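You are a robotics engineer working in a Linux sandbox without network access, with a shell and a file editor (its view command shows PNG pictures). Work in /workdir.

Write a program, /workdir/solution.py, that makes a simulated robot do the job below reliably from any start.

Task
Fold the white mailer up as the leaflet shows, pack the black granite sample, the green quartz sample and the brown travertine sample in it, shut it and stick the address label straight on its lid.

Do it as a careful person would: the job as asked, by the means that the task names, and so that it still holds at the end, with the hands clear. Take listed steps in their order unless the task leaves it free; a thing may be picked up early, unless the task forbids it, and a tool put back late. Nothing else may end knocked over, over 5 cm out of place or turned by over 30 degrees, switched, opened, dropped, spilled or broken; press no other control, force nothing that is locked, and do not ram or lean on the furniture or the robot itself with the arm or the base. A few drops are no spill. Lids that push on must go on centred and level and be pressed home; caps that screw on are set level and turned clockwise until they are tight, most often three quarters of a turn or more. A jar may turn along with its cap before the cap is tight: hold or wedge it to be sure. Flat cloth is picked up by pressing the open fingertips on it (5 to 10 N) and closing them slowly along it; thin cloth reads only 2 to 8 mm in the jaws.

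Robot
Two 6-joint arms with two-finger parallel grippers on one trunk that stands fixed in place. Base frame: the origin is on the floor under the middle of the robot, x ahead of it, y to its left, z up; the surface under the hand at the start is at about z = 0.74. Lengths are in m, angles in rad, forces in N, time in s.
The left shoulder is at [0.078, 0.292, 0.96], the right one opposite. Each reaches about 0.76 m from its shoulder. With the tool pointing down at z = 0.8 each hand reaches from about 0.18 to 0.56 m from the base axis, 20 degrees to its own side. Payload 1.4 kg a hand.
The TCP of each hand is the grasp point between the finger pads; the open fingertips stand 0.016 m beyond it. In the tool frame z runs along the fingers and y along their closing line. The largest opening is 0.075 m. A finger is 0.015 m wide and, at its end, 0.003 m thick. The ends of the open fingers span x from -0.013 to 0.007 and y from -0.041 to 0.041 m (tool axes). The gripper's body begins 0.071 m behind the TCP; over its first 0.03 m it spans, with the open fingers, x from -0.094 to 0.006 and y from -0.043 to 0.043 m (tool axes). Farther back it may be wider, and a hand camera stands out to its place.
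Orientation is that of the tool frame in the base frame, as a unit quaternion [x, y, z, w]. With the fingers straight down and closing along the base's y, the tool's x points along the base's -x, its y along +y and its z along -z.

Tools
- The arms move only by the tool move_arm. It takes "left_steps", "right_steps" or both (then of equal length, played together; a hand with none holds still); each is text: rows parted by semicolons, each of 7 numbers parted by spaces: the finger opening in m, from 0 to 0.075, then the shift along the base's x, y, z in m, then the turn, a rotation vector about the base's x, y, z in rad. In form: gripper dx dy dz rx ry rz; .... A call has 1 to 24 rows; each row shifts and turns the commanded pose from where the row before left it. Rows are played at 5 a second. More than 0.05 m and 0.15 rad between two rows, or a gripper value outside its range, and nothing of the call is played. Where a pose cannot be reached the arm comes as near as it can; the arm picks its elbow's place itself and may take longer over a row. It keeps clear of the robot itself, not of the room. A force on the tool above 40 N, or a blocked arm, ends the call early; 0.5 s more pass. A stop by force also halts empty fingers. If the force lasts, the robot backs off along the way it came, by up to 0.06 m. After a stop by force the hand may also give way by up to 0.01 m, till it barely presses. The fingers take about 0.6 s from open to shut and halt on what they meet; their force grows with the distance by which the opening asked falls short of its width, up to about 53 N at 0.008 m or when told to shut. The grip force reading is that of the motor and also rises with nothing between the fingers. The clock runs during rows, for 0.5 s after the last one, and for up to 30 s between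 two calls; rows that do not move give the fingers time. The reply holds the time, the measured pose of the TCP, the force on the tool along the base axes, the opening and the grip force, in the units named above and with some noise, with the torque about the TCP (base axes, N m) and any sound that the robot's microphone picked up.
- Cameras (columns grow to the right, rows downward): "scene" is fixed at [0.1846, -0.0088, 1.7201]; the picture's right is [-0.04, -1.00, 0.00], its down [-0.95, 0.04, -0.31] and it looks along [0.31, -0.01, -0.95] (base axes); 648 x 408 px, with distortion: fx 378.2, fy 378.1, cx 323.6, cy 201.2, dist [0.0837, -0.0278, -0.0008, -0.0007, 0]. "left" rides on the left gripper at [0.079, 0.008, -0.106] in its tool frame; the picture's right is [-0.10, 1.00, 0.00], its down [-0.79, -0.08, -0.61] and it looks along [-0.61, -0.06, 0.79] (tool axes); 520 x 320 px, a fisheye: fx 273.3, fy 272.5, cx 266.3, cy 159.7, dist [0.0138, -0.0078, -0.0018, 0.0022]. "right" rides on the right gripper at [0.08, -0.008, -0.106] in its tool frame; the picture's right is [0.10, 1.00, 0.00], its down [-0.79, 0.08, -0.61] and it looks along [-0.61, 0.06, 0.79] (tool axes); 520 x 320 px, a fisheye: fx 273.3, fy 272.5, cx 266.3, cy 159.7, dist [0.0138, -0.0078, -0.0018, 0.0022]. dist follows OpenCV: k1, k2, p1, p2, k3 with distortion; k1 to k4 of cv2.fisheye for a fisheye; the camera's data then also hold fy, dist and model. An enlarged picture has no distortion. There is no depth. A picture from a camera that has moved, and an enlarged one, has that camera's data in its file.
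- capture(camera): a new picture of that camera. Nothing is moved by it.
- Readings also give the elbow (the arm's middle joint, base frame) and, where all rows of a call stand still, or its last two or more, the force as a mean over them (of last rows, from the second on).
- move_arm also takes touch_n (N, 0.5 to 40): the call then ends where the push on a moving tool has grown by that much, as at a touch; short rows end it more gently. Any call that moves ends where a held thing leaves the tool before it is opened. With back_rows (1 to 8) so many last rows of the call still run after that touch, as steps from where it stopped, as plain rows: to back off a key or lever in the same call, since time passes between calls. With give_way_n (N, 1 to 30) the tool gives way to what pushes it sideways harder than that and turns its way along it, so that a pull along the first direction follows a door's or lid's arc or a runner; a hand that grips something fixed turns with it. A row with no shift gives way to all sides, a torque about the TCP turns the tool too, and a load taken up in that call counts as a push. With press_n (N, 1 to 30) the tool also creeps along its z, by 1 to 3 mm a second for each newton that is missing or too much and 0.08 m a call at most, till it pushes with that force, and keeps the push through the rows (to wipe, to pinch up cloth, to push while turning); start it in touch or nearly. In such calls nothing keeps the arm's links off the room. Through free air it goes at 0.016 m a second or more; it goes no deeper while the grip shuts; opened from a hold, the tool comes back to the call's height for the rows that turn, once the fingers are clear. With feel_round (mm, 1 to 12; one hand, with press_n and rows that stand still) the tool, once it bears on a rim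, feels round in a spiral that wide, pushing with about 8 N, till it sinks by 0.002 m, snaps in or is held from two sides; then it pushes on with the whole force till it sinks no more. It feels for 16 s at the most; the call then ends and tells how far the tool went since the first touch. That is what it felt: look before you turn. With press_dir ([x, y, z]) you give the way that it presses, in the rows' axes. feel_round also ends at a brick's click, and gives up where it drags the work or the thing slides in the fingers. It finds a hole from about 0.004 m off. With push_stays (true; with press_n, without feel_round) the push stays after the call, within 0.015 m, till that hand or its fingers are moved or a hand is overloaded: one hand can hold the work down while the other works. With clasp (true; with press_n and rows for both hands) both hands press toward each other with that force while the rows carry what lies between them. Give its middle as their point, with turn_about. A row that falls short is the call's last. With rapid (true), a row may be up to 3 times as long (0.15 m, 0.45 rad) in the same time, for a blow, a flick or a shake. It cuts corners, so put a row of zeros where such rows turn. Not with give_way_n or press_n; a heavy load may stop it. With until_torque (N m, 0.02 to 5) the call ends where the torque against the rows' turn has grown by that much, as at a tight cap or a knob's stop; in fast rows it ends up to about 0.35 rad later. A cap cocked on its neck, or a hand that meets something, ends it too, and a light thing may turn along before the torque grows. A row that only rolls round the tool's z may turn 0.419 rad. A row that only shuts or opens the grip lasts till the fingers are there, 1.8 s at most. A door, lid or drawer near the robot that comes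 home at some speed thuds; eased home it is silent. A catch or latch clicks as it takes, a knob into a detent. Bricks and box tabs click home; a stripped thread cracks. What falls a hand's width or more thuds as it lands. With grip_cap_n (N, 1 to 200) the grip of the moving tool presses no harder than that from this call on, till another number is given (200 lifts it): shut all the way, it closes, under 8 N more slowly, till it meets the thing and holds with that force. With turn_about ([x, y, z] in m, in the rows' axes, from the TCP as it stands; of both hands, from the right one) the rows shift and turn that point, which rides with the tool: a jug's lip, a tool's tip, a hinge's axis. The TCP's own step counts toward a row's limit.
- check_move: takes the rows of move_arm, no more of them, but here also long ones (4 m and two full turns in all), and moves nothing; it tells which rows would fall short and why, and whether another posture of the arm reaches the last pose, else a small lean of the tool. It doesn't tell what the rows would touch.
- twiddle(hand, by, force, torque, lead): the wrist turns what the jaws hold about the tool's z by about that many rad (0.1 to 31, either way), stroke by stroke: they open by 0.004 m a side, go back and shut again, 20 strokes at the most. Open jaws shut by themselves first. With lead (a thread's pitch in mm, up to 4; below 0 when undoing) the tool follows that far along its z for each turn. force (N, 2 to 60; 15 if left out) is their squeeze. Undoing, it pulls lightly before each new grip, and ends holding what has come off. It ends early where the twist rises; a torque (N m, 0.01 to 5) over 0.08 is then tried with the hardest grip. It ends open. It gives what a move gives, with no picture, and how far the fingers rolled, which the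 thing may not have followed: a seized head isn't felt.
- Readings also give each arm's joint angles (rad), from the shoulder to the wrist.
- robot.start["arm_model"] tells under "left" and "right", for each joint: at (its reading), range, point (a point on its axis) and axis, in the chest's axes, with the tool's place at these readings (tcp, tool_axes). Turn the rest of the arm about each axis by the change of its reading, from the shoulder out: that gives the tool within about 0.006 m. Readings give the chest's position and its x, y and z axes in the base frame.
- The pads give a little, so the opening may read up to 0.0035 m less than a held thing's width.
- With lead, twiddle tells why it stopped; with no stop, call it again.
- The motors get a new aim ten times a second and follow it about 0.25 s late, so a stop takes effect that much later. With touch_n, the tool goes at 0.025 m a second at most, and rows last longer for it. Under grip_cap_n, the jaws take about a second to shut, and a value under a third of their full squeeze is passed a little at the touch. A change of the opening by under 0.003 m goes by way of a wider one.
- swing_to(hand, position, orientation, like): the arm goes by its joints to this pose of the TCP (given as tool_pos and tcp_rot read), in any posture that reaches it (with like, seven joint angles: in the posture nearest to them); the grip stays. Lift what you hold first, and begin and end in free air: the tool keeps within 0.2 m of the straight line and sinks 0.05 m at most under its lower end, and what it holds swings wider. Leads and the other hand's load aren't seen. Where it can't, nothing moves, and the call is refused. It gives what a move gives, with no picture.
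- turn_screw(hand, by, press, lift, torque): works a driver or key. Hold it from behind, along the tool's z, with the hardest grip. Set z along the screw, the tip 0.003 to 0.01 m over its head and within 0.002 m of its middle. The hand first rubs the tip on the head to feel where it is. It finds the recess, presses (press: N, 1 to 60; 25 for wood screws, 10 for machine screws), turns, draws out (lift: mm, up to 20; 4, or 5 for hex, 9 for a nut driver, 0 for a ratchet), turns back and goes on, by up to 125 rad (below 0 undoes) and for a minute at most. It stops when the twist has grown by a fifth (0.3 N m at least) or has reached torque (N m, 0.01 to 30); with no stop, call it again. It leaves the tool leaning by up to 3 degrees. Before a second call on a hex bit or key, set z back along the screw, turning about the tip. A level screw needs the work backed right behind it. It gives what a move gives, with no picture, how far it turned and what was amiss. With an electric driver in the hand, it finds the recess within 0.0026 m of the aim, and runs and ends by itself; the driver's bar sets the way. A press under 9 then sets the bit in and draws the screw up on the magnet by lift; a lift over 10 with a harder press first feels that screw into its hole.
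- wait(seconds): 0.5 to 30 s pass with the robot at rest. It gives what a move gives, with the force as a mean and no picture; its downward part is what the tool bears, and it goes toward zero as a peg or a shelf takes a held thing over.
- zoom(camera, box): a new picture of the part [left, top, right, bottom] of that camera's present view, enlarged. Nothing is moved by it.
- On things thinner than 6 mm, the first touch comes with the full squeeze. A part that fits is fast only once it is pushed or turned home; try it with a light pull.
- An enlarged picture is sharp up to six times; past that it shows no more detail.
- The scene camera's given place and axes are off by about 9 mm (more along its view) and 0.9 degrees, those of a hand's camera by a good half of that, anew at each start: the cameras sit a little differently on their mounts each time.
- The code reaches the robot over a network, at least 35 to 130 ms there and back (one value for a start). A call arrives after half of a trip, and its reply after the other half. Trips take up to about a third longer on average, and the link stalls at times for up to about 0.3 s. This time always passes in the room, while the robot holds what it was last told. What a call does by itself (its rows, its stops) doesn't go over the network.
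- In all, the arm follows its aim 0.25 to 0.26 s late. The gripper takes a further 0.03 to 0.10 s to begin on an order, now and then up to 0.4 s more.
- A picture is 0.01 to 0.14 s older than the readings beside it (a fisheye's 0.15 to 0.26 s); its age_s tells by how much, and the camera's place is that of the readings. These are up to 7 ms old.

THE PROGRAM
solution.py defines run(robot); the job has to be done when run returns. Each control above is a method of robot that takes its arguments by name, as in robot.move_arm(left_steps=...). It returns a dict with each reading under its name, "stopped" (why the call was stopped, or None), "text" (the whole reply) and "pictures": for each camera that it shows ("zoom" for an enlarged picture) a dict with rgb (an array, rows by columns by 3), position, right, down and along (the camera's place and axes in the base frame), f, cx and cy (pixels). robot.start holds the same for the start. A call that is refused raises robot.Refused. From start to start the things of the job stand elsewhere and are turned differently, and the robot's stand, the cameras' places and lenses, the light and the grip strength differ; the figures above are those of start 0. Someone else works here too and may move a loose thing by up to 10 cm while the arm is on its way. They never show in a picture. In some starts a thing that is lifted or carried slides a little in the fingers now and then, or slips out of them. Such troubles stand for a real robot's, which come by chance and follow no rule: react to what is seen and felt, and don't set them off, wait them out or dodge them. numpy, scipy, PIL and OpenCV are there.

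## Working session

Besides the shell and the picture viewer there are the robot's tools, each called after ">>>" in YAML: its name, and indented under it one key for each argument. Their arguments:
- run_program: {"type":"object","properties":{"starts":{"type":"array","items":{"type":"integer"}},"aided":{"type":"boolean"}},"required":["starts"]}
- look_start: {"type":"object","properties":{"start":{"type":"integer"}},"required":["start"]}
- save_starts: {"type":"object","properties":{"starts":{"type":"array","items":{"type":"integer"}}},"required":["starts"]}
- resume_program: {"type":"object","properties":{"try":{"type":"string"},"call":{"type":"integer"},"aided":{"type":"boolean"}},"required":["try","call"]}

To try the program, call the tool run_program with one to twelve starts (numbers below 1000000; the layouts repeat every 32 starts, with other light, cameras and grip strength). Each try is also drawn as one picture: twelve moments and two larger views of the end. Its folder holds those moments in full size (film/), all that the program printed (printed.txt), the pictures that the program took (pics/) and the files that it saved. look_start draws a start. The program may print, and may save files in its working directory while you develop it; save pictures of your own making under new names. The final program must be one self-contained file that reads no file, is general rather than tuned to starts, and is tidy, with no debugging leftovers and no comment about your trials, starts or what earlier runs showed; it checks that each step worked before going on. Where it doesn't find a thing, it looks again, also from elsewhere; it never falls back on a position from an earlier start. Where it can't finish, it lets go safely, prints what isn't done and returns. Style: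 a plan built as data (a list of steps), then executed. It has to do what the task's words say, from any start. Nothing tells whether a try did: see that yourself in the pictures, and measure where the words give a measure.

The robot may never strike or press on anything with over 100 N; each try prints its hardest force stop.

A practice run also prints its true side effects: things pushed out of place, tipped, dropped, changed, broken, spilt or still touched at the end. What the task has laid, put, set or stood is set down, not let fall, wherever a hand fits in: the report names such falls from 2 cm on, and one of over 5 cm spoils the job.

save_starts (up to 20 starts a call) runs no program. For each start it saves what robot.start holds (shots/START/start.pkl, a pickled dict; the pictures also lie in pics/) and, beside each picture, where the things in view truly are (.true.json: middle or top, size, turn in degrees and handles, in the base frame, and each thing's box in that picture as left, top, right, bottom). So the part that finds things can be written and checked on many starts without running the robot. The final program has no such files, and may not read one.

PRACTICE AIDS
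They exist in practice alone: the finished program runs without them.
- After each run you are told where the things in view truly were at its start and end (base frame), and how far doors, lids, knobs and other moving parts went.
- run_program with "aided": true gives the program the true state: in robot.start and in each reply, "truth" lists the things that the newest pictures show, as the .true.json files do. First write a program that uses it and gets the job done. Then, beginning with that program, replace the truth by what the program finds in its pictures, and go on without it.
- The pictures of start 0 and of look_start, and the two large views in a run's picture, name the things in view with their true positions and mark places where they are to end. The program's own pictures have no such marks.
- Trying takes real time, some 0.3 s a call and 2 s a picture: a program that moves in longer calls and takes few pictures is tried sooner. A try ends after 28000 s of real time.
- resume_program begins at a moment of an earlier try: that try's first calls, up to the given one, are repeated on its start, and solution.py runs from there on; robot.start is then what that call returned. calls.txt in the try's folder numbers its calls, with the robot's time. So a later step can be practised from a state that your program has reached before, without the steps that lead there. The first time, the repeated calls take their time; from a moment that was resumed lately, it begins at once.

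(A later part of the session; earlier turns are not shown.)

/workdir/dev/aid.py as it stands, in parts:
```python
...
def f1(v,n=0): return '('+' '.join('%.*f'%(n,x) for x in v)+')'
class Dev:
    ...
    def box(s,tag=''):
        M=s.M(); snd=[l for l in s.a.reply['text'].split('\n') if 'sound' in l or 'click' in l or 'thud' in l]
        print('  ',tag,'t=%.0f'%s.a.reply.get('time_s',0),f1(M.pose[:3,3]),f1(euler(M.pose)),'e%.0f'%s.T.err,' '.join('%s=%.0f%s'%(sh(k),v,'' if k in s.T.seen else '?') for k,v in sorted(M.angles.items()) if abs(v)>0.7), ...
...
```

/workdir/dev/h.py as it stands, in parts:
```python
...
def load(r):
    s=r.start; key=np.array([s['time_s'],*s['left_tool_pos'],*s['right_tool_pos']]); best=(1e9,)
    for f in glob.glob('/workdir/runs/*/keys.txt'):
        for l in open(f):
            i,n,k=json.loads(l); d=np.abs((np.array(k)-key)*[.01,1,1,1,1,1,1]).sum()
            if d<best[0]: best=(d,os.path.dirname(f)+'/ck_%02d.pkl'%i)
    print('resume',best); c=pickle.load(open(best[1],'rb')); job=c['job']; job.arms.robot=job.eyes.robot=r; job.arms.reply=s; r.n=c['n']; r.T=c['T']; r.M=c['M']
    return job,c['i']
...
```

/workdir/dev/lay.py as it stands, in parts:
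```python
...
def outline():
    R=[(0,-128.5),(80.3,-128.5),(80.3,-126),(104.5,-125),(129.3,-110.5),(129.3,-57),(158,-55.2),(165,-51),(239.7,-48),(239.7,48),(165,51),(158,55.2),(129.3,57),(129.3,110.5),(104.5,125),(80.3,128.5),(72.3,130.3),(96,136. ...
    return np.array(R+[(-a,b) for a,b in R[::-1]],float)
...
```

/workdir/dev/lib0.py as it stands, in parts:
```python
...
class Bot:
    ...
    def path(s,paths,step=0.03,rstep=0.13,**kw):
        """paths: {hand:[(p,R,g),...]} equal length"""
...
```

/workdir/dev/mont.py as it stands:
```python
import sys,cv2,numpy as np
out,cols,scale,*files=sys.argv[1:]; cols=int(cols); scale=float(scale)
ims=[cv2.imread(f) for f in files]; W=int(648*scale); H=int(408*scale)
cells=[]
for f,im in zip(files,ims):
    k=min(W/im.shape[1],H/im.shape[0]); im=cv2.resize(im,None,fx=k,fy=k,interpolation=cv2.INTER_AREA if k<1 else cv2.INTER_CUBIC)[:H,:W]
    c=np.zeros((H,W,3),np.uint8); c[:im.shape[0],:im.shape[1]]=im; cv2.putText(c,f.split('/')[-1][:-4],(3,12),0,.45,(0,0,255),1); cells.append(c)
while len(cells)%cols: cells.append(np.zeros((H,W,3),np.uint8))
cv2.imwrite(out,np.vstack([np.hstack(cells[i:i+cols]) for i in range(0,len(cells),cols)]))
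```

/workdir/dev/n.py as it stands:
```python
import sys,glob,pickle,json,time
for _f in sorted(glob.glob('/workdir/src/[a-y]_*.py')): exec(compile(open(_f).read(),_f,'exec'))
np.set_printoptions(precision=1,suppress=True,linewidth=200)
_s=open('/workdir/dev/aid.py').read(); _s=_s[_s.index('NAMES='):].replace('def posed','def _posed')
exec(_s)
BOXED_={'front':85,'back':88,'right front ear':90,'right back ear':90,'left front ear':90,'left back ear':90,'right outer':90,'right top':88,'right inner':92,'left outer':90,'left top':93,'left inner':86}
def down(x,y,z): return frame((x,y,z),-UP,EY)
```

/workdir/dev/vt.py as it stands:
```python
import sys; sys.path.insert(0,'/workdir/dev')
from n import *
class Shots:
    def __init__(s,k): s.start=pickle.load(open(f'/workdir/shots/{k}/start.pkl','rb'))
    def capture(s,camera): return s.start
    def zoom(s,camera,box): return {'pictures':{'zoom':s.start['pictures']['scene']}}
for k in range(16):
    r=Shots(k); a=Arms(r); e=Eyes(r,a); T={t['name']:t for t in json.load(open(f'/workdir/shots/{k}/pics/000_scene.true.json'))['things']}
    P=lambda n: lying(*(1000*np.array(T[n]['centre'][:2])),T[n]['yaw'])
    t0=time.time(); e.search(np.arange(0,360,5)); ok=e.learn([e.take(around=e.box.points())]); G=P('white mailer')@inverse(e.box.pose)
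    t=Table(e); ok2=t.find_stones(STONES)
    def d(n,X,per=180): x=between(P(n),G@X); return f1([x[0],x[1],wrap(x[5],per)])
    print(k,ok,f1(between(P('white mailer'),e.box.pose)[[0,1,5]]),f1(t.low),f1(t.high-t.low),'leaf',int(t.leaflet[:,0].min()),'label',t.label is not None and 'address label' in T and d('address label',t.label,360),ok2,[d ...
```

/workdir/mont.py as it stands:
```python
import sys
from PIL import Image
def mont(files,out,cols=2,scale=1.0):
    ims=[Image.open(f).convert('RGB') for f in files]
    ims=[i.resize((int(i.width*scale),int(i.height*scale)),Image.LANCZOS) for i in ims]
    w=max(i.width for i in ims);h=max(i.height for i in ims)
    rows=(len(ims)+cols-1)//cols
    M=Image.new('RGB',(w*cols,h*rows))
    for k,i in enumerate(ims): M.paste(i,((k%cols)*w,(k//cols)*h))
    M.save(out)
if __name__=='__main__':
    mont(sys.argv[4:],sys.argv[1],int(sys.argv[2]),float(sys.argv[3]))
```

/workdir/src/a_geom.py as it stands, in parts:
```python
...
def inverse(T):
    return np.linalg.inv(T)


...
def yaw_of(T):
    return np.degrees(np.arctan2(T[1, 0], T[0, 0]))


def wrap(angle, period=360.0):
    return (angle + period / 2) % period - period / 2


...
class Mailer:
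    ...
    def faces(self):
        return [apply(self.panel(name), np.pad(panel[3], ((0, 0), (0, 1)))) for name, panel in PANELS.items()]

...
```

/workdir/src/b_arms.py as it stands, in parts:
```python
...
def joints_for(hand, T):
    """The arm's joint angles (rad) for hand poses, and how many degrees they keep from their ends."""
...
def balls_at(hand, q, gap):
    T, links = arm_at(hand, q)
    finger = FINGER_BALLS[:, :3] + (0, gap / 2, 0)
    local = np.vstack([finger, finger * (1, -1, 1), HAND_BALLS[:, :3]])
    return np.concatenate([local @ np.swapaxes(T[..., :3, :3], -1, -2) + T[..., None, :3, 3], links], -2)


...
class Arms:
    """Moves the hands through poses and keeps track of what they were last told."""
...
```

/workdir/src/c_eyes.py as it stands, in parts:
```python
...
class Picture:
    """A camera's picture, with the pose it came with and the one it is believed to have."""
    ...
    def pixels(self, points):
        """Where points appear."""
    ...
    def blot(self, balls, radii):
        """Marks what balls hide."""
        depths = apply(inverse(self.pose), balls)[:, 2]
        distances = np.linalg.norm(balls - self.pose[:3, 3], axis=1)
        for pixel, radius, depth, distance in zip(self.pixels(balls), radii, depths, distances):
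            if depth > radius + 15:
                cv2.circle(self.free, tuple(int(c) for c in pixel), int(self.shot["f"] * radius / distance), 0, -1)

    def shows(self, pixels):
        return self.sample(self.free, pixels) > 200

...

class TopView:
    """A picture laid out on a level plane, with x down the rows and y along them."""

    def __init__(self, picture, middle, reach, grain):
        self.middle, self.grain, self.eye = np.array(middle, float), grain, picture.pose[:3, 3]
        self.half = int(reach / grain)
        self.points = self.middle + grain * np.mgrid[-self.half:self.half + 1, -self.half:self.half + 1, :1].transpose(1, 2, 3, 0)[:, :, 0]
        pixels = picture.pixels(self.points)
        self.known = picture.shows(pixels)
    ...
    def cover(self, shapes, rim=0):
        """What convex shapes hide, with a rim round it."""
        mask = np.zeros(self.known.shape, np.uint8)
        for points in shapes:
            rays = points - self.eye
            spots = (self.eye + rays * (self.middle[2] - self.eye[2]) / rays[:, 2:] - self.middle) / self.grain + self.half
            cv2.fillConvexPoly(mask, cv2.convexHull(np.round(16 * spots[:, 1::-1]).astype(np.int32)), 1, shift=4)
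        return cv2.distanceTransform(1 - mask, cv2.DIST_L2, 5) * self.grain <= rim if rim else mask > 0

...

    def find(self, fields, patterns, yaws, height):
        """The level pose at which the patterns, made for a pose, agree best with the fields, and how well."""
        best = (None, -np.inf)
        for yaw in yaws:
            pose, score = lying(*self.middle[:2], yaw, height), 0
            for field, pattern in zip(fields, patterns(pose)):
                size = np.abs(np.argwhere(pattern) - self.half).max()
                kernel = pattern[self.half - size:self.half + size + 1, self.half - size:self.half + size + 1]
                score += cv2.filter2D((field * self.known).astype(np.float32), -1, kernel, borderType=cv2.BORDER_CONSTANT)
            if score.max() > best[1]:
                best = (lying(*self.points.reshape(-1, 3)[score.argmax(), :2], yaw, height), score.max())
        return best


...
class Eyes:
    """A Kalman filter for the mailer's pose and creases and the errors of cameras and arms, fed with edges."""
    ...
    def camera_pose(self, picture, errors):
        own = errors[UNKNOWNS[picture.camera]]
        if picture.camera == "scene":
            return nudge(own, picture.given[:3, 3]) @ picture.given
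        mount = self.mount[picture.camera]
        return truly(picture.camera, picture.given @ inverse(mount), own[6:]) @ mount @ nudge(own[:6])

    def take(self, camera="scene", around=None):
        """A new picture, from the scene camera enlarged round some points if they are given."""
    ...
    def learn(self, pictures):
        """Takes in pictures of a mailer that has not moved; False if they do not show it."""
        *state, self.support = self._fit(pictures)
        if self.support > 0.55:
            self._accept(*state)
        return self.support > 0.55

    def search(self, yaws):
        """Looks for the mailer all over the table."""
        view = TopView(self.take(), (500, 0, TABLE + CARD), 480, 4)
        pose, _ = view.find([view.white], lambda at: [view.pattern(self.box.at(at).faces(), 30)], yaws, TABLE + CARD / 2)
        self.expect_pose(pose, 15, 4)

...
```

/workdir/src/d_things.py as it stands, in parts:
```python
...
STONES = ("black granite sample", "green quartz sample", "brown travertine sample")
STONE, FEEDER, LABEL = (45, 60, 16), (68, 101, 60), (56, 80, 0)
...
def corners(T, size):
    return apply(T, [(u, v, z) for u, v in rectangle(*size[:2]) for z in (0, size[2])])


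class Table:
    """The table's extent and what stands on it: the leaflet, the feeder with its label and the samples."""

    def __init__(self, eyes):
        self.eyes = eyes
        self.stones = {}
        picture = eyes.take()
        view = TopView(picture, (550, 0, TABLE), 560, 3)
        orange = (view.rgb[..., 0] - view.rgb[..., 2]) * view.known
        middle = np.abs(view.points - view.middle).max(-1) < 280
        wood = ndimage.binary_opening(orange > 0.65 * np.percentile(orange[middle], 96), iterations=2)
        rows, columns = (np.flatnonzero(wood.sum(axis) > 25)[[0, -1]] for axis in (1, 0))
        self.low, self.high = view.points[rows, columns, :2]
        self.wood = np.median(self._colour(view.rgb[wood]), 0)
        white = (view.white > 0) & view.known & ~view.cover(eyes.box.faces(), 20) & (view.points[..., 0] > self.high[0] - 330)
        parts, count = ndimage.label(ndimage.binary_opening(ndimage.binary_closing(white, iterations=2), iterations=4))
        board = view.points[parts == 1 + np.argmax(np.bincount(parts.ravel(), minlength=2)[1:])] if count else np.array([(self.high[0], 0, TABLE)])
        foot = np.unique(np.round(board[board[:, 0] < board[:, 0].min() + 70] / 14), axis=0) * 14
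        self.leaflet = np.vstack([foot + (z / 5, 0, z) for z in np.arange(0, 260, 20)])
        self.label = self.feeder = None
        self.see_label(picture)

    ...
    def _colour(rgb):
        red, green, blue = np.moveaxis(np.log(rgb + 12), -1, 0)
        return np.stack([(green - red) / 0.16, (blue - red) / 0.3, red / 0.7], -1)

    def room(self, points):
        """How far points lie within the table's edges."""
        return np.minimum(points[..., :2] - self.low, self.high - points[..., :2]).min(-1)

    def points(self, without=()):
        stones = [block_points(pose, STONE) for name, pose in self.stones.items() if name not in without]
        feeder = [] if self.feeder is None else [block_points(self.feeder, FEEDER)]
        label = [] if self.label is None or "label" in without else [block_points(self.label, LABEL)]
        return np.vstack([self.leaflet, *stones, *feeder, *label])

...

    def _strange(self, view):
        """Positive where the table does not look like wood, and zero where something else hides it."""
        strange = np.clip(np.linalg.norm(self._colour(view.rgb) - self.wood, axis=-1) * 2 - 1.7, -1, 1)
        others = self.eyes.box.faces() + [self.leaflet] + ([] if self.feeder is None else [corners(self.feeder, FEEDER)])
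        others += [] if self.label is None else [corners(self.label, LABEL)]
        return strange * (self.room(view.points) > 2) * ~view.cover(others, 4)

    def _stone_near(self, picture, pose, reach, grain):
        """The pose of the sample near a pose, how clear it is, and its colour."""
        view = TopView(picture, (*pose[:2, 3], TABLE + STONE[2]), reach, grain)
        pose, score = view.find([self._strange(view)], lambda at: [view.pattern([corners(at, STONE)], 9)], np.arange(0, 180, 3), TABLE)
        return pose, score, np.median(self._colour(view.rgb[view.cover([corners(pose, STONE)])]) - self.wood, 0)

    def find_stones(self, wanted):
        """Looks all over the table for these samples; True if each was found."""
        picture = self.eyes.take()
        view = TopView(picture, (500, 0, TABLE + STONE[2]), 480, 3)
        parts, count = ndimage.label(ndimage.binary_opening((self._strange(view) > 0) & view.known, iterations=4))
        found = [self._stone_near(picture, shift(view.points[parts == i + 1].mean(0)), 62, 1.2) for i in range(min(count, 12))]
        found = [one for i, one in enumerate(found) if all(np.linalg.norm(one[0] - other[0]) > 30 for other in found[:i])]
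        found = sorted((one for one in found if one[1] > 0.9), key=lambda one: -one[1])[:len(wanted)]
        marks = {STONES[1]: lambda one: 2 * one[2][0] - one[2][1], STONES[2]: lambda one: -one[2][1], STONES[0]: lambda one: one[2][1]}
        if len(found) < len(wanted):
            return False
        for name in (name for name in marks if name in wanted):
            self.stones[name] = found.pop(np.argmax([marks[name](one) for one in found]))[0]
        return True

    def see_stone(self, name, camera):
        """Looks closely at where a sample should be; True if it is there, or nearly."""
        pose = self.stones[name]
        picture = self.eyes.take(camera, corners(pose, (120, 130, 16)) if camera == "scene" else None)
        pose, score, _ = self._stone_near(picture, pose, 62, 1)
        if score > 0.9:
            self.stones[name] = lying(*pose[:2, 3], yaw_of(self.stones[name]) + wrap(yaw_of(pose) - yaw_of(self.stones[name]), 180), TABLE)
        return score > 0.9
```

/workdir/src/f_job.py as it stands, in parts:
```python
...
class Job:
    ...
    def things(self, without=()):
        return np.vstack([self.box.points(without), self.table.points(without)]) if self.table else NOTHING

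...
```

View /tmp/m.png

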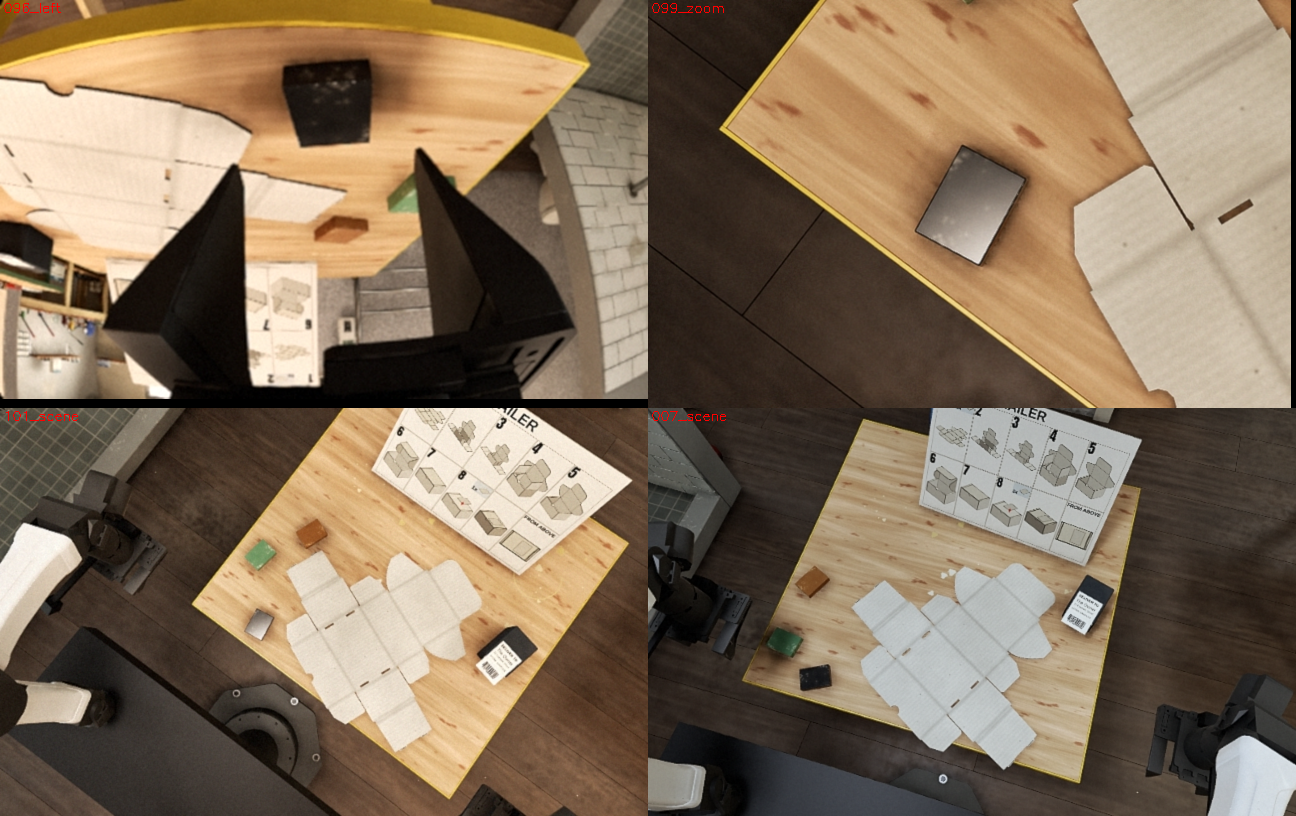

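```bash
cd /workdir && python3 - <<'E'
import re
p='src/c_eyes.py'; s=open(p).read()
s=s.replace('''class TopView:''','''def edge_ways(layers, faint):
    """The cosine and sine of twice the way of each edge in an image, faded out where the edge is faint."""
    down, right = np.gradient(cv2.GaussianBlur(layers.astype(np.float32), (0, 0), 0.8).reshape(*layers.shape[:2], -1), axis=(0, 1))
    return np.array([(down ** 2 - right ** 2).sum(2), (2 * down * right).sum(2)]) / ((down ** 2 + right ** 2).sum(2) + faint ** 2)


class TopView:''')
s=s.replace('''    def find(self, fields''','''    def outline(self, shapes):
        """Two patterns that go with the fields of edge_ways."""
        ways = edge_ways(self.cover(shapes), 1)
        ways *= np.hypot(*ways) > 0.01
        return list(ways / np.hypot(*ways).sum())

    def find(self, fields''')
open(p,'w').write(s)
p='src/d_things.py'; s=open(p).read()
a=s.index('    def _strange'); b=s.index('    def find_stones')
s=s[:a]+'''    def _strange(self, view):
        """Positive where the table does not look like wood and zero where it is hidden; also the wood's colour and where it is open."""
        others = self.eyes.box.faces() + [self.leaflet] + ([] if self.feeder is None else [corners(self.feeder, FEEDER)])
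        others += [] if self.label is None else [corners(self.label, LABEL)]
        bare, colour = (self.room(view.points) > 2) & ~view.cover(others, 4), self._colour(view.rgb)
        near_wood = bare & view.known & (np.linalg.norm(colour - self.wood, axis=-1) < 1.3)
        wood = np.median(colour[near_wood], 0) if near_wood.sum() > 200 else self.wood
        return np.clip(np.linalg.norm(colour - wood, axis=-1) * 2 - 1.7, -1, 1) * bare, wood, ~view.cover(others, 2)

    def _stone_near(self, picture, pose, reach, grain):
        """The pose of the sample near a pose, how clear it is, and its colour."""
        def patterns(at):
            shape = [corners(at, STONE)]
            return [view.cover(shape) / view.cover(shape).sum() / 2] + view.outline(shape)

        view = TopView(picture, (*pose[:2, 3], TABLE + STONE[2]), reach, grain)
        strange, wood, free = self._strange(view)
        pose, score = view.find([strange, *edge_ways(self._colour(view.rgb), 0.08 * grain) * free], patterns, np.arange(0, 180, 3), TABLE)
        return pose, score, np.median(self._colour(view.rgb[view.cover([corners(pose, STONE)])]) - wood, 0)

'''+s[b:]
s=s.replace("(self._strange(view) > 0)","(self._strange(view)[0] > 0)")
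open(p,'w').write(s)
E
cat > dev/rp.py <<'E'
import sys; sys.path.insert(0,'/workdir/dev')
from n import *
import os
def shot(f):
    d=json.load(open(f[:-4]+'.json')); d['rgb']=cv2.imread(f)[...,::-1].copy(); return d
def ck(run,i): return pickle.load(open(f'/workdir/runs/{run}/ck_%02d.pkl'%i,'rb'))
def pic(job,f):
    cam=f[:-4].split('_')[-1]; cam='scene' if cam=='zoom' else cam
    p=Picture(shot(f),cam); p.pose=job.eyes.camera_pose(p,job.eyes.errors)
    if cam!='scene':
        T=p.pose@inverse(job.eyes.mount[cam]); p.blot(balls_at(cam,joints_for(cam,T)[0],70),RADII*.8)
    return p
E
cat > /tmp/t.py <<'E'
from rp import *
for run in ('087_start12','087_start14','087_start1'):
    c=ck(run,5); job=c['job']; t=job.table
    for f in sorted(glob.glob(f'/workdir/runs/{run}/pics/*.png'))[-9:]:
        p=pic(job,f); out=[]
        for n in STONES:
            if not p.shows(p.pixels(t.stones[n][None,:3,3]))[0]: continue
            t0=time.time(); P,sc,col=t._stone_near(p,t.stones[n],62,1); tr=c['T'].things[n]
            out+=[n[:5],'%.2f'%sc,f1([*(P[:2,3]-1000*np.array(tr['centre'][:2])),wrap(yaw_of(P)-tr['yaw'],180)]),np.round(col,1)]
        print(run[4:],f[-13:],*out,'%.2f'%(time.time()-t0))
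E
cd dev && cp /tmp/t.py t2.py && python3 t2.py; python3 vt.py
```

```text
start12 /076_left.png green 0.00 (-61 -65 29) [-0.8 -0.7 -0.4] brown 0.00 (-64 -66 -55) [-0.8 -0.7 -0.4] 0.30
start12 /079_zoom.png green 1.32 (-1 -5 -1) [ 3.4  1.8 -1. ] brown 1.22 (-2 -5 -1) [-1.5 -1.9 -0.5] 0.27
start12 /081_left.png green 0.00 (-61 -65 29) [-0.8 -0.7 -0.4] brown 0.00 (-64 -66 -55) [-0.8 -0.7 -0.4] 0.31
start12 /084_zoom.png green 1.32 (-1 -5 -1) [ 3.4  1.8 -1. ] brown 1.23 (-2 -5 -1) [-1.5 -1.9 -0.5] 0.27
start12 /086_left.png green 0.00 (-61 -65 29) [-0.8 -0.7 -0.5] brown 0.00 (-64 -66 -55) [-0.8 -0.7 -0.5] 0.31
start12 /089_zoom.png green 1.32 (-1 -5 -1) [ 3.4  1.8 -1. ] brown 1.22 (-2 -5 -1) [-1.5 -1.9 -0.5] 0.27
start12 /091_left.png green 0.00 (-61 -65 29) [-0.8 -0.7 -0.4] brown 0.00 (-64 -66 -55) [-0.8 -0.7 -0.5] 0.31
start12 /094_zoom.png green 1.32 (-1 -5 -1) [ 3.4  1.8 -1. ] brown 1.22 (-2 -5 -1) [-1.5 -1.9 -0.5] 0.27
start12 095_scene.png black 1.16 (1 -2 2) [ 0.2  0.7 -2.1] green 1.24 (1 -3 -1) [ 2.5  1.3 -0.8] brown 1.28 (-1 -4 2) [-1.7 -2.  -0.5] 0.27
start14 /089_left.png black 0.00 (-67 -63 81) [-0.8 -0.6 -0.2] brown 0.00 (-69 -66 -70) [-0.3 -0.2 -0. ] 0.32
start14 /092_zoom.png black 1.25 (-5 -2 0) [ 1.   1.4 -0.6] 0.26
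start14 /093_zoom.png black 1.18 (-5 -0 -3) [ 0.9  1.4 -0.6] green 1.31 (-5 -3 0) [ 3.1  1.6 -1. ] 0.26
start14 094_scene.png black 0.92 (-5 1 -3) [ 0.5  1.  -0.4] green 1.21 (-5 -3 0) [ 2.4  1.2 -0.7] brown 1.28 (-7 -4 -1) [-1.8 -2.  -0.4] 0.26
start14 /096_left.png black 0.00 (-67 -63 81) [-0.8 -0.6 -0.2] brown 0.00 (-69 -66 -70) [-0.3 -0.2  0. ] 0.32
start14 /099_zoom.png black 1.24 (-5 -2 0) [ 1.   1.4 -0.6] 0.25
start14 /100_zoom.png black 1.18 (-5 -0 -3) [ 0.9  1.4 -0.6] green 1.32 (-5 -3 0) [ 3.1  1.6 -1. ] 0.26
start14 101_scene.png black 0.92 (-5 1 -3) [ 0.5  1.  -0.4] green 1.21 (-5 -3 0) [ 2.3  1.2 -0.7] brown 1.28 (-7 -4 -1) [-1.8 -1.9 -0.4] 0.26
start14 102_scene.png black 0.93 (-5 -0 -3) [ 0.5  1.  -0.4] green 1.21 (-5 -3 0) [ 2.3  1.2 -0.7] brown 1.28 (-7 -4 -1) [-1.8 -1.9 -0.4] 0.26
start1 /076_left.png black 0.00 (-65 -60 -66) [0.3 0.2 0.1] green 0.00 (-67 -58 27) [ 0.9  1.  -0.2] brown 0.00 (-69 -56 79) [0.5 0.5 0.2] 0.31
start1 /078_zoom.png black 1.31 (-4 1 0) [ 1.1  1.5 -2.4] 0.26
start1 /081_left.png black 0.00 (-65 -60 -66) [ 0.3  0.2 -0.1] green 0.00 (-67 -58 27) [ 0.5  0.6 -0.4] brown 0.00 (-69 -56 79) [0.4 0.4 0. ] 0.32
start1 /083_zoom.png black 1.32 (-4 1 0) [ 1.1  1.4 -2.4] 0.26
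start1 /086_left.png black 0.00 (-65 -60 -66) [ 0.3  0.2 -0.1] green 0.00 (-67 -58 27) [ 0.7  0.7 -0.4] brown 0.00 (-69 -56 79) [ 0.5  0.5 -0. ] 0.32
start1 /088_zoom.png black 1.31 (-4 1 0) [ 1.1  1.5 -2.4] 0.26
start1 /091_left.png black 0.00 (-65 -60 -66) [ 0.3  0.2 -0. ] green 0.00 (-67 -58 27) [ 1.   1.2 -0.2] brown 0.00 (-69 -56 79) [0.5 0.4 0.1] 0.31
start1 /093_zoom.png black 1.32 (-4 1 0) [ 1.1  1.4 -2.4] 0.26
start1 094_scene.png black 1.23 (-3 2 0) [ 0.6  1.1 -2.2] green 1.34 (-5 5 0) [ 3.1  1.6 -1.1] brown 1.22 (-6 6 1) [-1.4 -1.8 -0.5] 0.27
0 True (15 12 2) (397 -558) (654 903) leaf 812 label (-0 -1 1) False [] 3 2.1s
1 True (5 1 0) (325 -447) (705 717) leaf 812 label (-1 2 -1) True ['(-1 -1 -0)', '(-3 -1 1)', '(158 45 -12)'] 3 1.9s
2 True (5 11 0) (175 -558) (711 990) leaf 658 label (1 -0 -0) False [] 3 2.0s
3 True (-16 -3 -1) (253 -558) (708 870) leaf 742 label (4 4 4) False [] 3 2.5s
4 True (-2 20 1) (217 -279) (705 723) leaf 728 label (1 3 2) False [] 3 1.8s
5 True (0 0 -0) (220 -399) (705 717) leaf 714 label (5 3 0) True ['(-0 -2 0)', '(-2 -0 0)', '(0 -1 -2)'] 3 2.1s
6 True (-8 2 -1) (160 -558) (711 924) leaf 672 label (2 1 1) False [] 3 2.6s
7 True (-1 1 -1) (217 -351) (711 720) leaf 714 label (1 2 -1) False [] 3 2.0s
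8 True (10 8 -0) (232 -387) (702 714) leaf 714 label (3 6 1) False [] 3 1.7s
9 True (-13 3 0) (253 -297) (711 717) leaf 714 label (-3 1 1) False [] 3 2.0s
10 True (21 -3 -0) (190 -558) (705 975) leaf 672 label (2 2 1) False [] 3 2.4s
11 True (2 -14 -1) (265 -372) (714 726) leaf 728 label (1 2 0) True ['(0 -2 -1)', '(-2 -2 -1)', '(-2 -2 0)'] 3 2.0s
12 True (7 -15 -1) (271 -423) (717 726) leaf 756 label (1 3 0) False [] 3 2.5s
13 True (5 11 -1) (220 -558) (714 1038) leaf 728 label (4 4 1) False [] 3 2.6s
14 True (0 18 -1) (319 -384) (705 720) leaf 826 label (1 2 1) False [] 3 2.3s
15 True (-16 -23 -0) (253 -423) (711 717) leaf 742 label (1 1 -1) True ['(0 -2 1)', '(-1 -2 -1)', '(1 -3 0)'] 3 2.1s
```

```bash
cd /workdir && python3 - <<'E'
p='src/c_eyes.py'; s=open(p).read()
s=s.replace("(self.middle[2] - self.eye[2]) / rays[:, 2:] -","(self.middle[2] - self.eye[2]) / np.minimum(rays[:, 2:], -20) -")
open(p,'w').write(s)
E
cd dev; python3 t2.py | grep left | awk 'NR%4==1'; cd ..; python3 dev/mont.py /tmp/m.png 3 0.7 shots/{0,2,3,6,10,13}/pics/000_scene.png
```

```text
start12 /076_left.png green 1.30 (-1 -0 -1) [ 2.9  1.6 -1.2] brown 1.07 (-4 0 -1) [-1.4 -1.5 -0.5] 0.30
start14 /089_left.png black 1.04 (-13 1 -3) [ 0.4  0.9 -2.3] brown 0.94 (-23 -3 5) [-1.2 -1.1 -0.3] 0.31
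start1 /086_left.png black 1.13 (-3 1 0) [ 0.9  1.2 -2.5] green 1.00 (-5 1 -3) [ 2.   1.2 -0.5] brown 0.79 (-5 3 -2) [-0.3 -0.1 -0.3] 0.32
```

View /tmp/m.png

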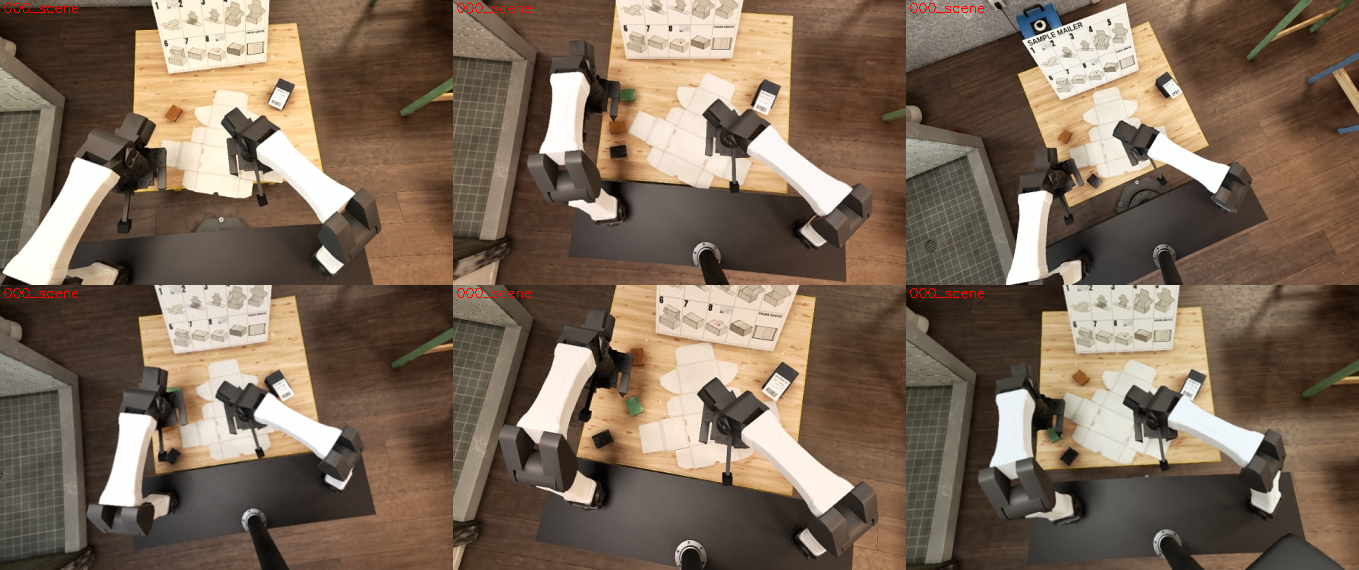

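```bash
cd /workdir && python3 - <<'E'
p='src/d_things.py'; s=open(p).read()
s=s.replace('''        orange = (view.rgb[..., 0] - view.rgb[..., 2]) * view.known
        middle = np.abs(view.points - view.middle).max(-1) < 280
        wood = ndimage.binary_opening(orange > 0.65 * np.percentile(orange[middle], 96), iterations=2)
''','''        yellow = (view.rgb[..., 1] - view.rgb[..., 2]) * view.known
        middle = np.abs(view.points - view.middle).max(-1) < 280
        wood = ndimage.binary_opening(yellow > 0.65 * np.percentile(yellow[middle], 96), iterations=2)
        wood &= largest(wood | view.cover(eyes.box.faces(), 25))
''')
s=s.replace('''        parts, count = ndimage.label(ndimage.binary_opening(ndimage.binary_closing(white, iterations=2), iterations=4))
        board = view.points[parts == 1 + np.argmax(np.bincount(parts.ravel(), minlength=2)[1:])] if count else np.array([(self.high[0], 0, TABLE)])
''','''        board = view.points[largest(ndimage.binary_opening(ndimage.binary_closing(white, iterations=2), iterations=4))]
        board = board if len(board) else np.array([(self.high[0], 0, TABLE)])
''')
s=s.replace('''class Table:''','''def largest(mask):
    parts = ndimage.label(mask)[0]
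    return parts == 1 + np.argmax(np.bincount(parts.ravel(), minlength=2)[1:])


class Table:''')
s=s.replace("if one[1] > 0.9","if one[1] > 0.7").replace("score > 0.9","score > 0.7")
open(p,'w').write(s)
E
cd dev; python3 vt.py | cut -c1-70
cat > t2.py <<'E'
from rp import *
run='087_start9'
class Rp:
    start={'pictures':{c:shot(f'/workdir/runs/{run}/pics/000_{c}.png') for c in ('scene','left','right')}}
    def capture(s,camera): return {'pictures':{'scene':shot(f'/workdir/runs/{run}/pics/006_scene.png')}}
    def zoom(s,camera,box): return {'pictures':{'zoom':shot(f'/workdir/runs/{run}/pics/006_scene.png')}}
r=Rp(); st=pickle.load(open('/workdir/shots/9/start.pkl','rb')); r.start=st; a=Arms(r); e=Eyes(r,a)
a.pose=lambda h: REST[h]
e.search(np.arange(0,360,5)); e.learn([e.take()]); t=Table(e); print(t.low,t.high,t.find_stones(STONES),[f1(p[:2,3]) for p in t.stones.values()])
p=e.take(); cv2.imwrite('/tmp/m.png',(p.shot['rgb'][...,::-1]*(.4+.6*(p.free[...,None]>0))).astype(np.uint8))
E
python3 t2.py
```

```text
0 True (15 12 2) (397 -384) (654 729) leaf 812 label (-0 -1 1) False [
1 True (5 1 0) (322 -447) (708 720) leaf 812 label (-1 2 -1) True ['(-
2 True (5 11 0) (175 -288) (711 723) leaf 658 label (1 -0 -0) False []
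3 True (-16 -3 -1) (253 -408) (708 723) leaf 742 label (4 4 4) False [
4 True (-2 20 1) (217 -279) (705 723) leaf 728 label (1 3 2) False [] 
5 True (0 0 -0) (220 -399) (705 720) leaf 714 label (5 3 0) True ['(-0
6 True (-8 2 -1) (160 -354) (711 720) leaf 672 label (2 1 1) False [] 
7 True (-1 1 -1) (217 -351) (708 720) leaf 714 label (1 2 -1) False []
8 True (10 8 -0) (232 -387) (702 717) leaf 714 label (3 6 1) False [] 
9 True (-13 3 0) (253 -297) (714 720) leaf 714 label (-3 1 1) False []
10 True (21 -3 -0) (190 -303) (708 720) leaf 672 label (2 2 1) False [
11 True (2 -14 -1) (262 -372) (720 726) leaf 728 label (1 2 0) True ['
12 True (7 -15 -1) (271 -423) (717 726) leaf 756 label (1 3 0) True ['
13 True (5 11 -1) (220 -240) (714 720) leaf 728 label (4 4 1) False []
14 True (0 18 -1) (319 -384) (705 720) leaf 826 label (1 2 1) True ['(
15 True (-16 -23 -0) (253 -423) (711 717) leaf 742 label (1 1 -1) True
[ 253. -297.] [967. 423.] True ['(359 370)', '(506 366)', '(306 277)']
```

View /tmp/m.png

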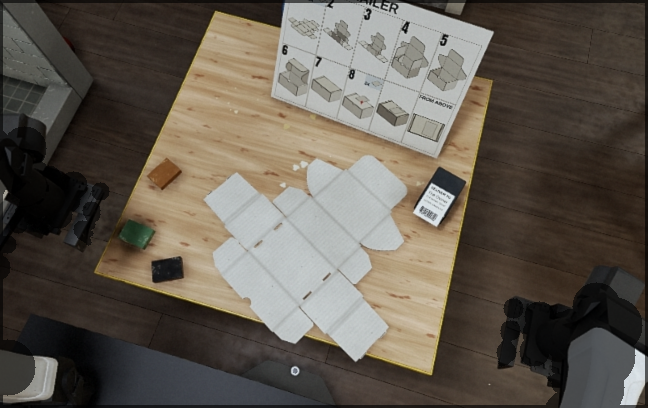

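>>> run_program:
  starts: [12,14,9]
  aided: true

```text
start 12: the program ran to its end; ended at 200 s after 156 calls; force stops 0; side effects: sample box is still touched; picture: runs/088_start12/film.png
truly, at the start (base frame, m): white mailer middle [0.388, -0.075, 0.741], turned -77.0 degrees; black granite sample middle [0.343, 0.238, 0.748], turned 100.0 degrees; white mailer inside top [0.392, -0.074, 0.743], turned -77.0 degrees; green quartz sample middle [0.49, 0.26, 0.748], turned -29.0 degrees; brown travertine sample middle [0.6, 0.201, 0.748], turned 55.0 degrees; address label middle [0.621, -0.328, 0.8], turned -96.0 degrees; white mailer front wall middle [0.299, -0.095, 0.741], turned to -0.0 degrees (shut 90.0, open 0.0); white mailer left inner wall middle [0.342, 0.122, 0.741], turned to 0.0 degrees (shut 90.0, open 0.0); white mailer left wall top middle [0.351, 0.083, 0.741], turned to 0.0 degrees (shut 90.0, open 0.0); white mailer right front ear middle [0.323, -0.197, 0.741], turned to -0.0 degrees (shut 90.0, open 0.0); white mailer left front ear middle [0.277, 0.006, 0.741], turned to -0.0 degrees (shut 90.0, open 0.0); white mailer left outer wall middle [0.361, 0.043, 0.741], turned to -0.0 degrees (shut 90.0, open 0.0); white mailer right outer wall middle [0.415, -0.193, 0.741], turned to -0.0 degrees (shut 90.0, open 0.0); white mailer left back ear middle [0.452, 0.047, 0.741], turned to 0.0 degrees (shut 90.0, open 0.0); white mailer back wall middle [0.477, -0.054, 0.741], turned to -0.0 degrees (shut 90.0, open 0.0); white mailer right wall top middle [0.424, -0.233, 0.741], turned to 0.0 degrees (shut 90.0, open 0.0)
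truly, at the end (base frame, m): white mailer middle [0.405, -0.081, 0.741], turned -76.0 degrees; black granite sample middle [0.343, 0.238, 0.748], turned 100.0 degrees; white mailer inside top [0.409, -0.08, 0.743], turned -76.0 degrees; green quartz sample middle [0.539, 0.261, 0.748], turned -94.0 degrees; brown travertine sample middle [0.6, 0.201, 0.748], turned 55.0 degrees; address label middle [0.621, -0.328, 0.8], turned -96.0 degrees; white mailer left inner wall middle [0.355, 0.115, 0.742], turned to -0.1 degrees (shut 90.0, open 0.0); white mailer left wall top middle [0.365, 0.076, 0.742], turned to -0.2 degrees (shut 90.0, open 0.0); white mailer left outer wall middle [0.375, 0.036, 0.742], turned to 0.1 degrees (shut 90.0, open 0.0); white mailer front wall middle [0.317, -0.104, 0.742], turned to 0.1 degrees (shut 90.0, open 0.0); white mailer back wall middle [0.494, -0.058, 0.741], turned to 0.0 degrees (shut 90.0, open 0.0); white mailer right outer wall middle [0.436, -0.198, 0.741], turned to 0.0 degrees (shut 90.0, open 0.0); white mailer right front ear middle [0.344, -0.204, 0.742], turned to 0.0 degrees (shut 90.0, open 0.0); white mailer right back ear middle [0.519, -0.159, 0.742], turned to 0.0 degrees (shut 90.0, open 0.0); white mailer left back ear middle [0.467, 0.042, 0.742], turned to 0.0 degrees (shut 90.0, open 0.0); white mailer left front ear middle [0.292, -0.003, 0.742], turned to -0.0 degrees (shut 90.0, open 0.0)
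truly, parts that move: white mailer front wall turns from 90 (shut) to 0 (open) degrees: -0 at the start, -0 to 0.1 on the way, 0.1 at the end; white mailer left inner wall turns from 90 (shut) to 0 (open) degrees: 0 at the start, -0.1 to 6.4 on the way, -0.1 at the end; white mailer left wall top turns from 90 (shut) to 0 (open) degrees: 0 at the start, -0.2 to 6.7 on the way, -0.2 at the end; white mailer right front ear turns from 90 (shut) to 0 (open) degrees: -0 at the start, -0 to -0 on the way, 0 at the end; white mailer left front ear turns from 90 (shut) to 0 (open) degrees: -0 at the start, -0 to -0 on the way, -0 at the end; white mailer left outer wall turns from 90 (shut) to 0 (open) degrees: -0 at the start, -0 to 3.9 on the way, 0.1 at the end; white mailer right outer wall turns from 90 (shut) to 0 (open) degrees: -0 at the start, -0 to -0 on the way, 0 at the end; white mailer left back ear turns from 90 (shut) to 0 (open) degrees: 0 at the start, 0 to 0 on the way, 0 at the end

start 14: the program ran to its end; ended at 130 s after 98 calls; force stops 0; side effects: sample box is still touched; picture: runs/088_start14/film.png
truly, at the start (base frame, m): white mailer middle [0.465, -0.046, 0.741], turned -112.0 degrees; black granite sample middle [0.375, 0.166, 0.748], turned 99.0 degrees; white mailer inside top [0.469, -0.047, 0.743], turned -112.0 degrees; green quartz sample middle [0.505, 0.262, 0.748], turned -99.0 degrees; brown travertine sample middle [0.616, 0.197, 0.748], turned -110.0 degrees; address label middle [0.617, -0.303, 0.8], turned -103.0 degrees; white mailer right wall top middle [0.403, -0.196, 0.741], turned to 0.0 degrees (shut 90.0, open 0.0); white mailer right outer wall middle [0.419, -0.158, 0.741],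 turned to -0.0 degrees (shut 90.0, open 0.0); white mailer right front ear middle [0.342, -0.108, 0.741], turned to -0.0 degrees (shut 90.0, open 0.0); white mailer right inner wall middle [0.388, -0.233, 0.741], turned to 0.0 degrees (shut 90.0, open 0.0); white mailer right back ear middle [0.509, -0.176, 0.741], turned to 0.0 degrees (shut 90.0, open 0.0); white mailer front wall middle [0.381, -0.011, 0.741], turned to -0.0 degrees (shut 90.0, open 0.0); white mailer back wall middle [0.55, -0.081, 0.741], turned to -0.0 degrees (shut 90.0, open 0.0); white mailer right lid wing middle [0.594, -0.207, 0.741], turned to 0.0 degrees (shut 90.0, open 0.0); white mailer left front ear middle [0.421, 0.085, 0.741], turned to -0.0 degrees (shut 90.0, open 0.0); white mailer lid middle [0.633, -0.115, 0.741], turned to -0.0 degrees (shut 90.0, open 0.0)
truly, at the end (base frame, m): white mailer middle [0.476, -0.059, 0.741], turned -113.0 degrees; black granite sample middle [0.371, 0.244, 0.748], turned 80.0 degrees; white mailer inside top [0.48, -0.06, 0.743], turned -113.0 degrees; green quartz sample middle [0.505, 0.262, 0.748], turned -99.0 degrees; brown travertine sample middle [0.616, 0.197, 0.748], turned -110.0 degrees; address label middle [0.617, -0.303, 0.8], turned -103.0 degrees; white mailer right inner wall middle [0.398, -0.245, 0.742], turned to -0.1 degrees (shut 90.0, open 0.0); white mailer right wall top middle [0.413, -0.208, 0.742], turned to -0.3 degrees (shut 90.0, open 0.0); white mailer left outer wall middle [0.523, 0.053, 0.741], turned to 0.0 degrees (shut 90.0, open 0.0); white mailer front wall middle [0.392, -0.024, 0.742], turned to 0.1 degrees (shut 90.0, open 0.0); white mailer right outer wall middle [0.429, -0.17, 0.742], turned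 to 0.2 degrees (shut 90.0, open 0.0); white mailer left front ear middle [0.433, 0.072, 0.742], turned to 0.0 degrees (shut 90.0, open 0.0); white mailer back wall middle [0.561, -0.094, 0.741], turned to 0.0 degrees (shut 90.0, open 0.0); white mailer left wall top middle [0.539, 0.09, 0.742], turned to -0.0 degrees (shut 90.0, open 0.0); white mailer left back ear middle [0.599, 0.002, 0.742], turned to 0.1 degrees (shut 90.0, open 0.0); white mailer right front ear middle [0.353, -0.12, 0.742], turned to 0.0 degrees (shut 90.0, open 0.0)
truly, parts that move: white mailer right wall top turns from 90 (shut) to 0 (open) degrees: 0 at the start, -0.3 to 7.1 on the way, -0.3 at the end; white mailer right outer wall turns from 90 (shut) to 0 (open) degrees: -0 at the start, -0 to 3.6 on the way, 0.2 at the end; white mailer right front ear turns from 90 (shut) to 0 (open) degrees: -0 at the start, -0 to -0 on the way, 0 at the end; white mailer right inner wall turns from 90 (shut) to 0 (open) degrees: 0 at the start, -0.1 to 6.9 on the way, -0.1 at the end; white mailer right back ear turns from 90 (shut) to 0 (open) degrees: 0 at the start, 0 to 0.1 on the way, 0.1 at the end; white mailer front wall turns from 90 (shut) to 0 (open) degrees: -0 at the start, -0 to 0.1 on the way, 0.1 at the end; white mailer back wall turns from 90 (shut) to 0 (open) degrees: -0 at the start, -0 to -0 on the way, 0 at the end; white mailer right lid wing turns from 90 (shut) to 0 (open) degrees: 0 at the start, 0 to 0 on the way, 0 at the end

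start 9: the program ran to its end; ended at 251 s after 216 calls; force stops 0; side effects: sample box is still touched; picture: runs/088_start9/film.png
truly, at the start (base frame, m): white mailer middle [0.41, 0.033, 0.741], turned -120.0 degrees; black granite sample middle [0.316, 0.275, 0.748], turned 27.0 degrees; white mailer inside top [0.414, 0.031, 0.743], turned -120.0 degrees; green quartz sample middle [0.37, 0.367, 0.748], turned 173.0 degrees; brown travertine sample middle [0.517, 0.366, 0.748], turned 66.0 degrees; address label middle [0.597, -0.224, 0.8], turned -107.0 degrees; white mailer left front ear middle [0.383, 0.168, 0.741], turned to -0.0 degrees (shut 90.0, open 0.0); white mailer front wall middle [0.331, 0.078, 0.741], turned to -0.0 degrees (shut 90.0, open 0.0); white mailer left wall top middle [0.49, 0.173, 0.741], turned to 0.0 degrees (shut 90.0, open 0.0); white mailer left outer wall middle [0.47, 0.138, 0.741], turned to -0.0 degrees (shut 90.0, open 0.0); white mailer right inner wall middle [0.31, -0.143, 0.741], turned to 0.0 degrees (shut 90.0, open 0.0); white mailer left inner wall middle [0.51, 0.208, 0.741], turned to 0.0 degrees (shut 90.0, open 0.0); white mailer right wall top middle [0.33, -0.108, 0.741], turned to 0.0 degrees (shut 90.0, open 0.0); white mailer right front ear middle [0.28, -0.013, 0.741], turned to -0.0 degrees (shut 90.0, open 0.0); white mailer right back ear middle [0.437, -0.102, 0.741], turned to 0.0 degrees (shut 90.0, open 0.0); white mailer right outer wall middle [0.35, -0.073, 0.741], turned to -0.0 degrees (shut 90.0, open 0.0)
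truly, at the end (base frame, m): white mailer middle [0.415, 0.035, 0.741], turned -106.0 degrees; black granite sample middle [0.316, 0.275, 0.748], turned 27.0 degrees; white mailer inside top [0.419, 0.034, 0.743], turned -106.0 degrees; green quartz sample middle [0.37, 0.367, 0.748], turned 173.0 degrees; brown travertine sample middle [0.517, 0.366, 0.748], turned 66.0 degrees; address label middle [0.597, -0.224, 0.8], turned -107.0 degrees; white mailer right inner wall middle [0.36, -0.16, 0.742], turned to -0.0 degrees (shut 90.0, open 0.0); white mailer right wall top middle [0.371, -0.121, 0.742], turned to -0.1 degrees (shut 90.0, open 0.0); white mailer left outer wall middle [0.448, 0.151, 0.742], turned to 0.0 degrees (shut 90.0, open 0.0); white mailer right outer wall middle [0.382, -0.082, 0.742], turned to 0.1 degrees (shut 90.0, open 0.0); white mailer front wall middle [0.328, 0.059, 0.742], turned to 0.1 degrees (shut 90.0, open 0.0); white mailer left front ear middle [0.357, 0.159, 0.742], turned to 0.0 degrees (shut 90.0, open 0.0); white mailer back wall middle [0.503, 0.01, 0.741], turned to 0.0 degrees (shut 90.0, open 0.0); white mailer left back ear middle [0.53, 0.11, 0.742], turned to 0.0 degrees (shut 90.0, open 0.0); white mailer left wall top middle [0.459, 0.19, 0.742], turned to -0.0 degrees (shut 90.0, open 0.0); white mailer right front ear middle [0.3, -0.041, 0.742], turned to 0.1 degrees (shut 90.0, open 0.0)
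truly, parts that move: white mailer left front ear turns from 90 (shut) to 0 (open) degrees: -0 at the start, -0 to -0 on the way, 0 at the end; white mailer front wall turns from 90 (shut) to 0 (open) degrees: -0 at the start, -0 to 0.1 on the way, 0.1 at the end; white mailer left wall top turns from 90 (shut) to 0 (open) degrees: 0 at the start, -0.1 to 0 on the way, -0 at the end; white mailer left outer wall turns from 90 (shut) to 0 (open) degrees: -0 at the start, -0.1 to -0 on the way, 0 at the end; white mailer right inner wall turns from 90 (shut) to 0 (open) degrees: 0 at the start, -0.1 to 6.4 on the way, -0 at the end; white mailer left inner wall turns from 90 (shut) to 0 (open) degrees: 0 at the start, 0 to 0.2 on the way, 0 at the end; white mailer right wall top turns from 90 (shut) to 0 (open) degrees: 0 at the start, -0.1 to 6.7 on the way, -0.1 at the end; white mailer right front ear turns from 90 (shut) to 0 (open) degrees: -0 at the start, -0 to 0.1 on the way, 0.1 at the end
```

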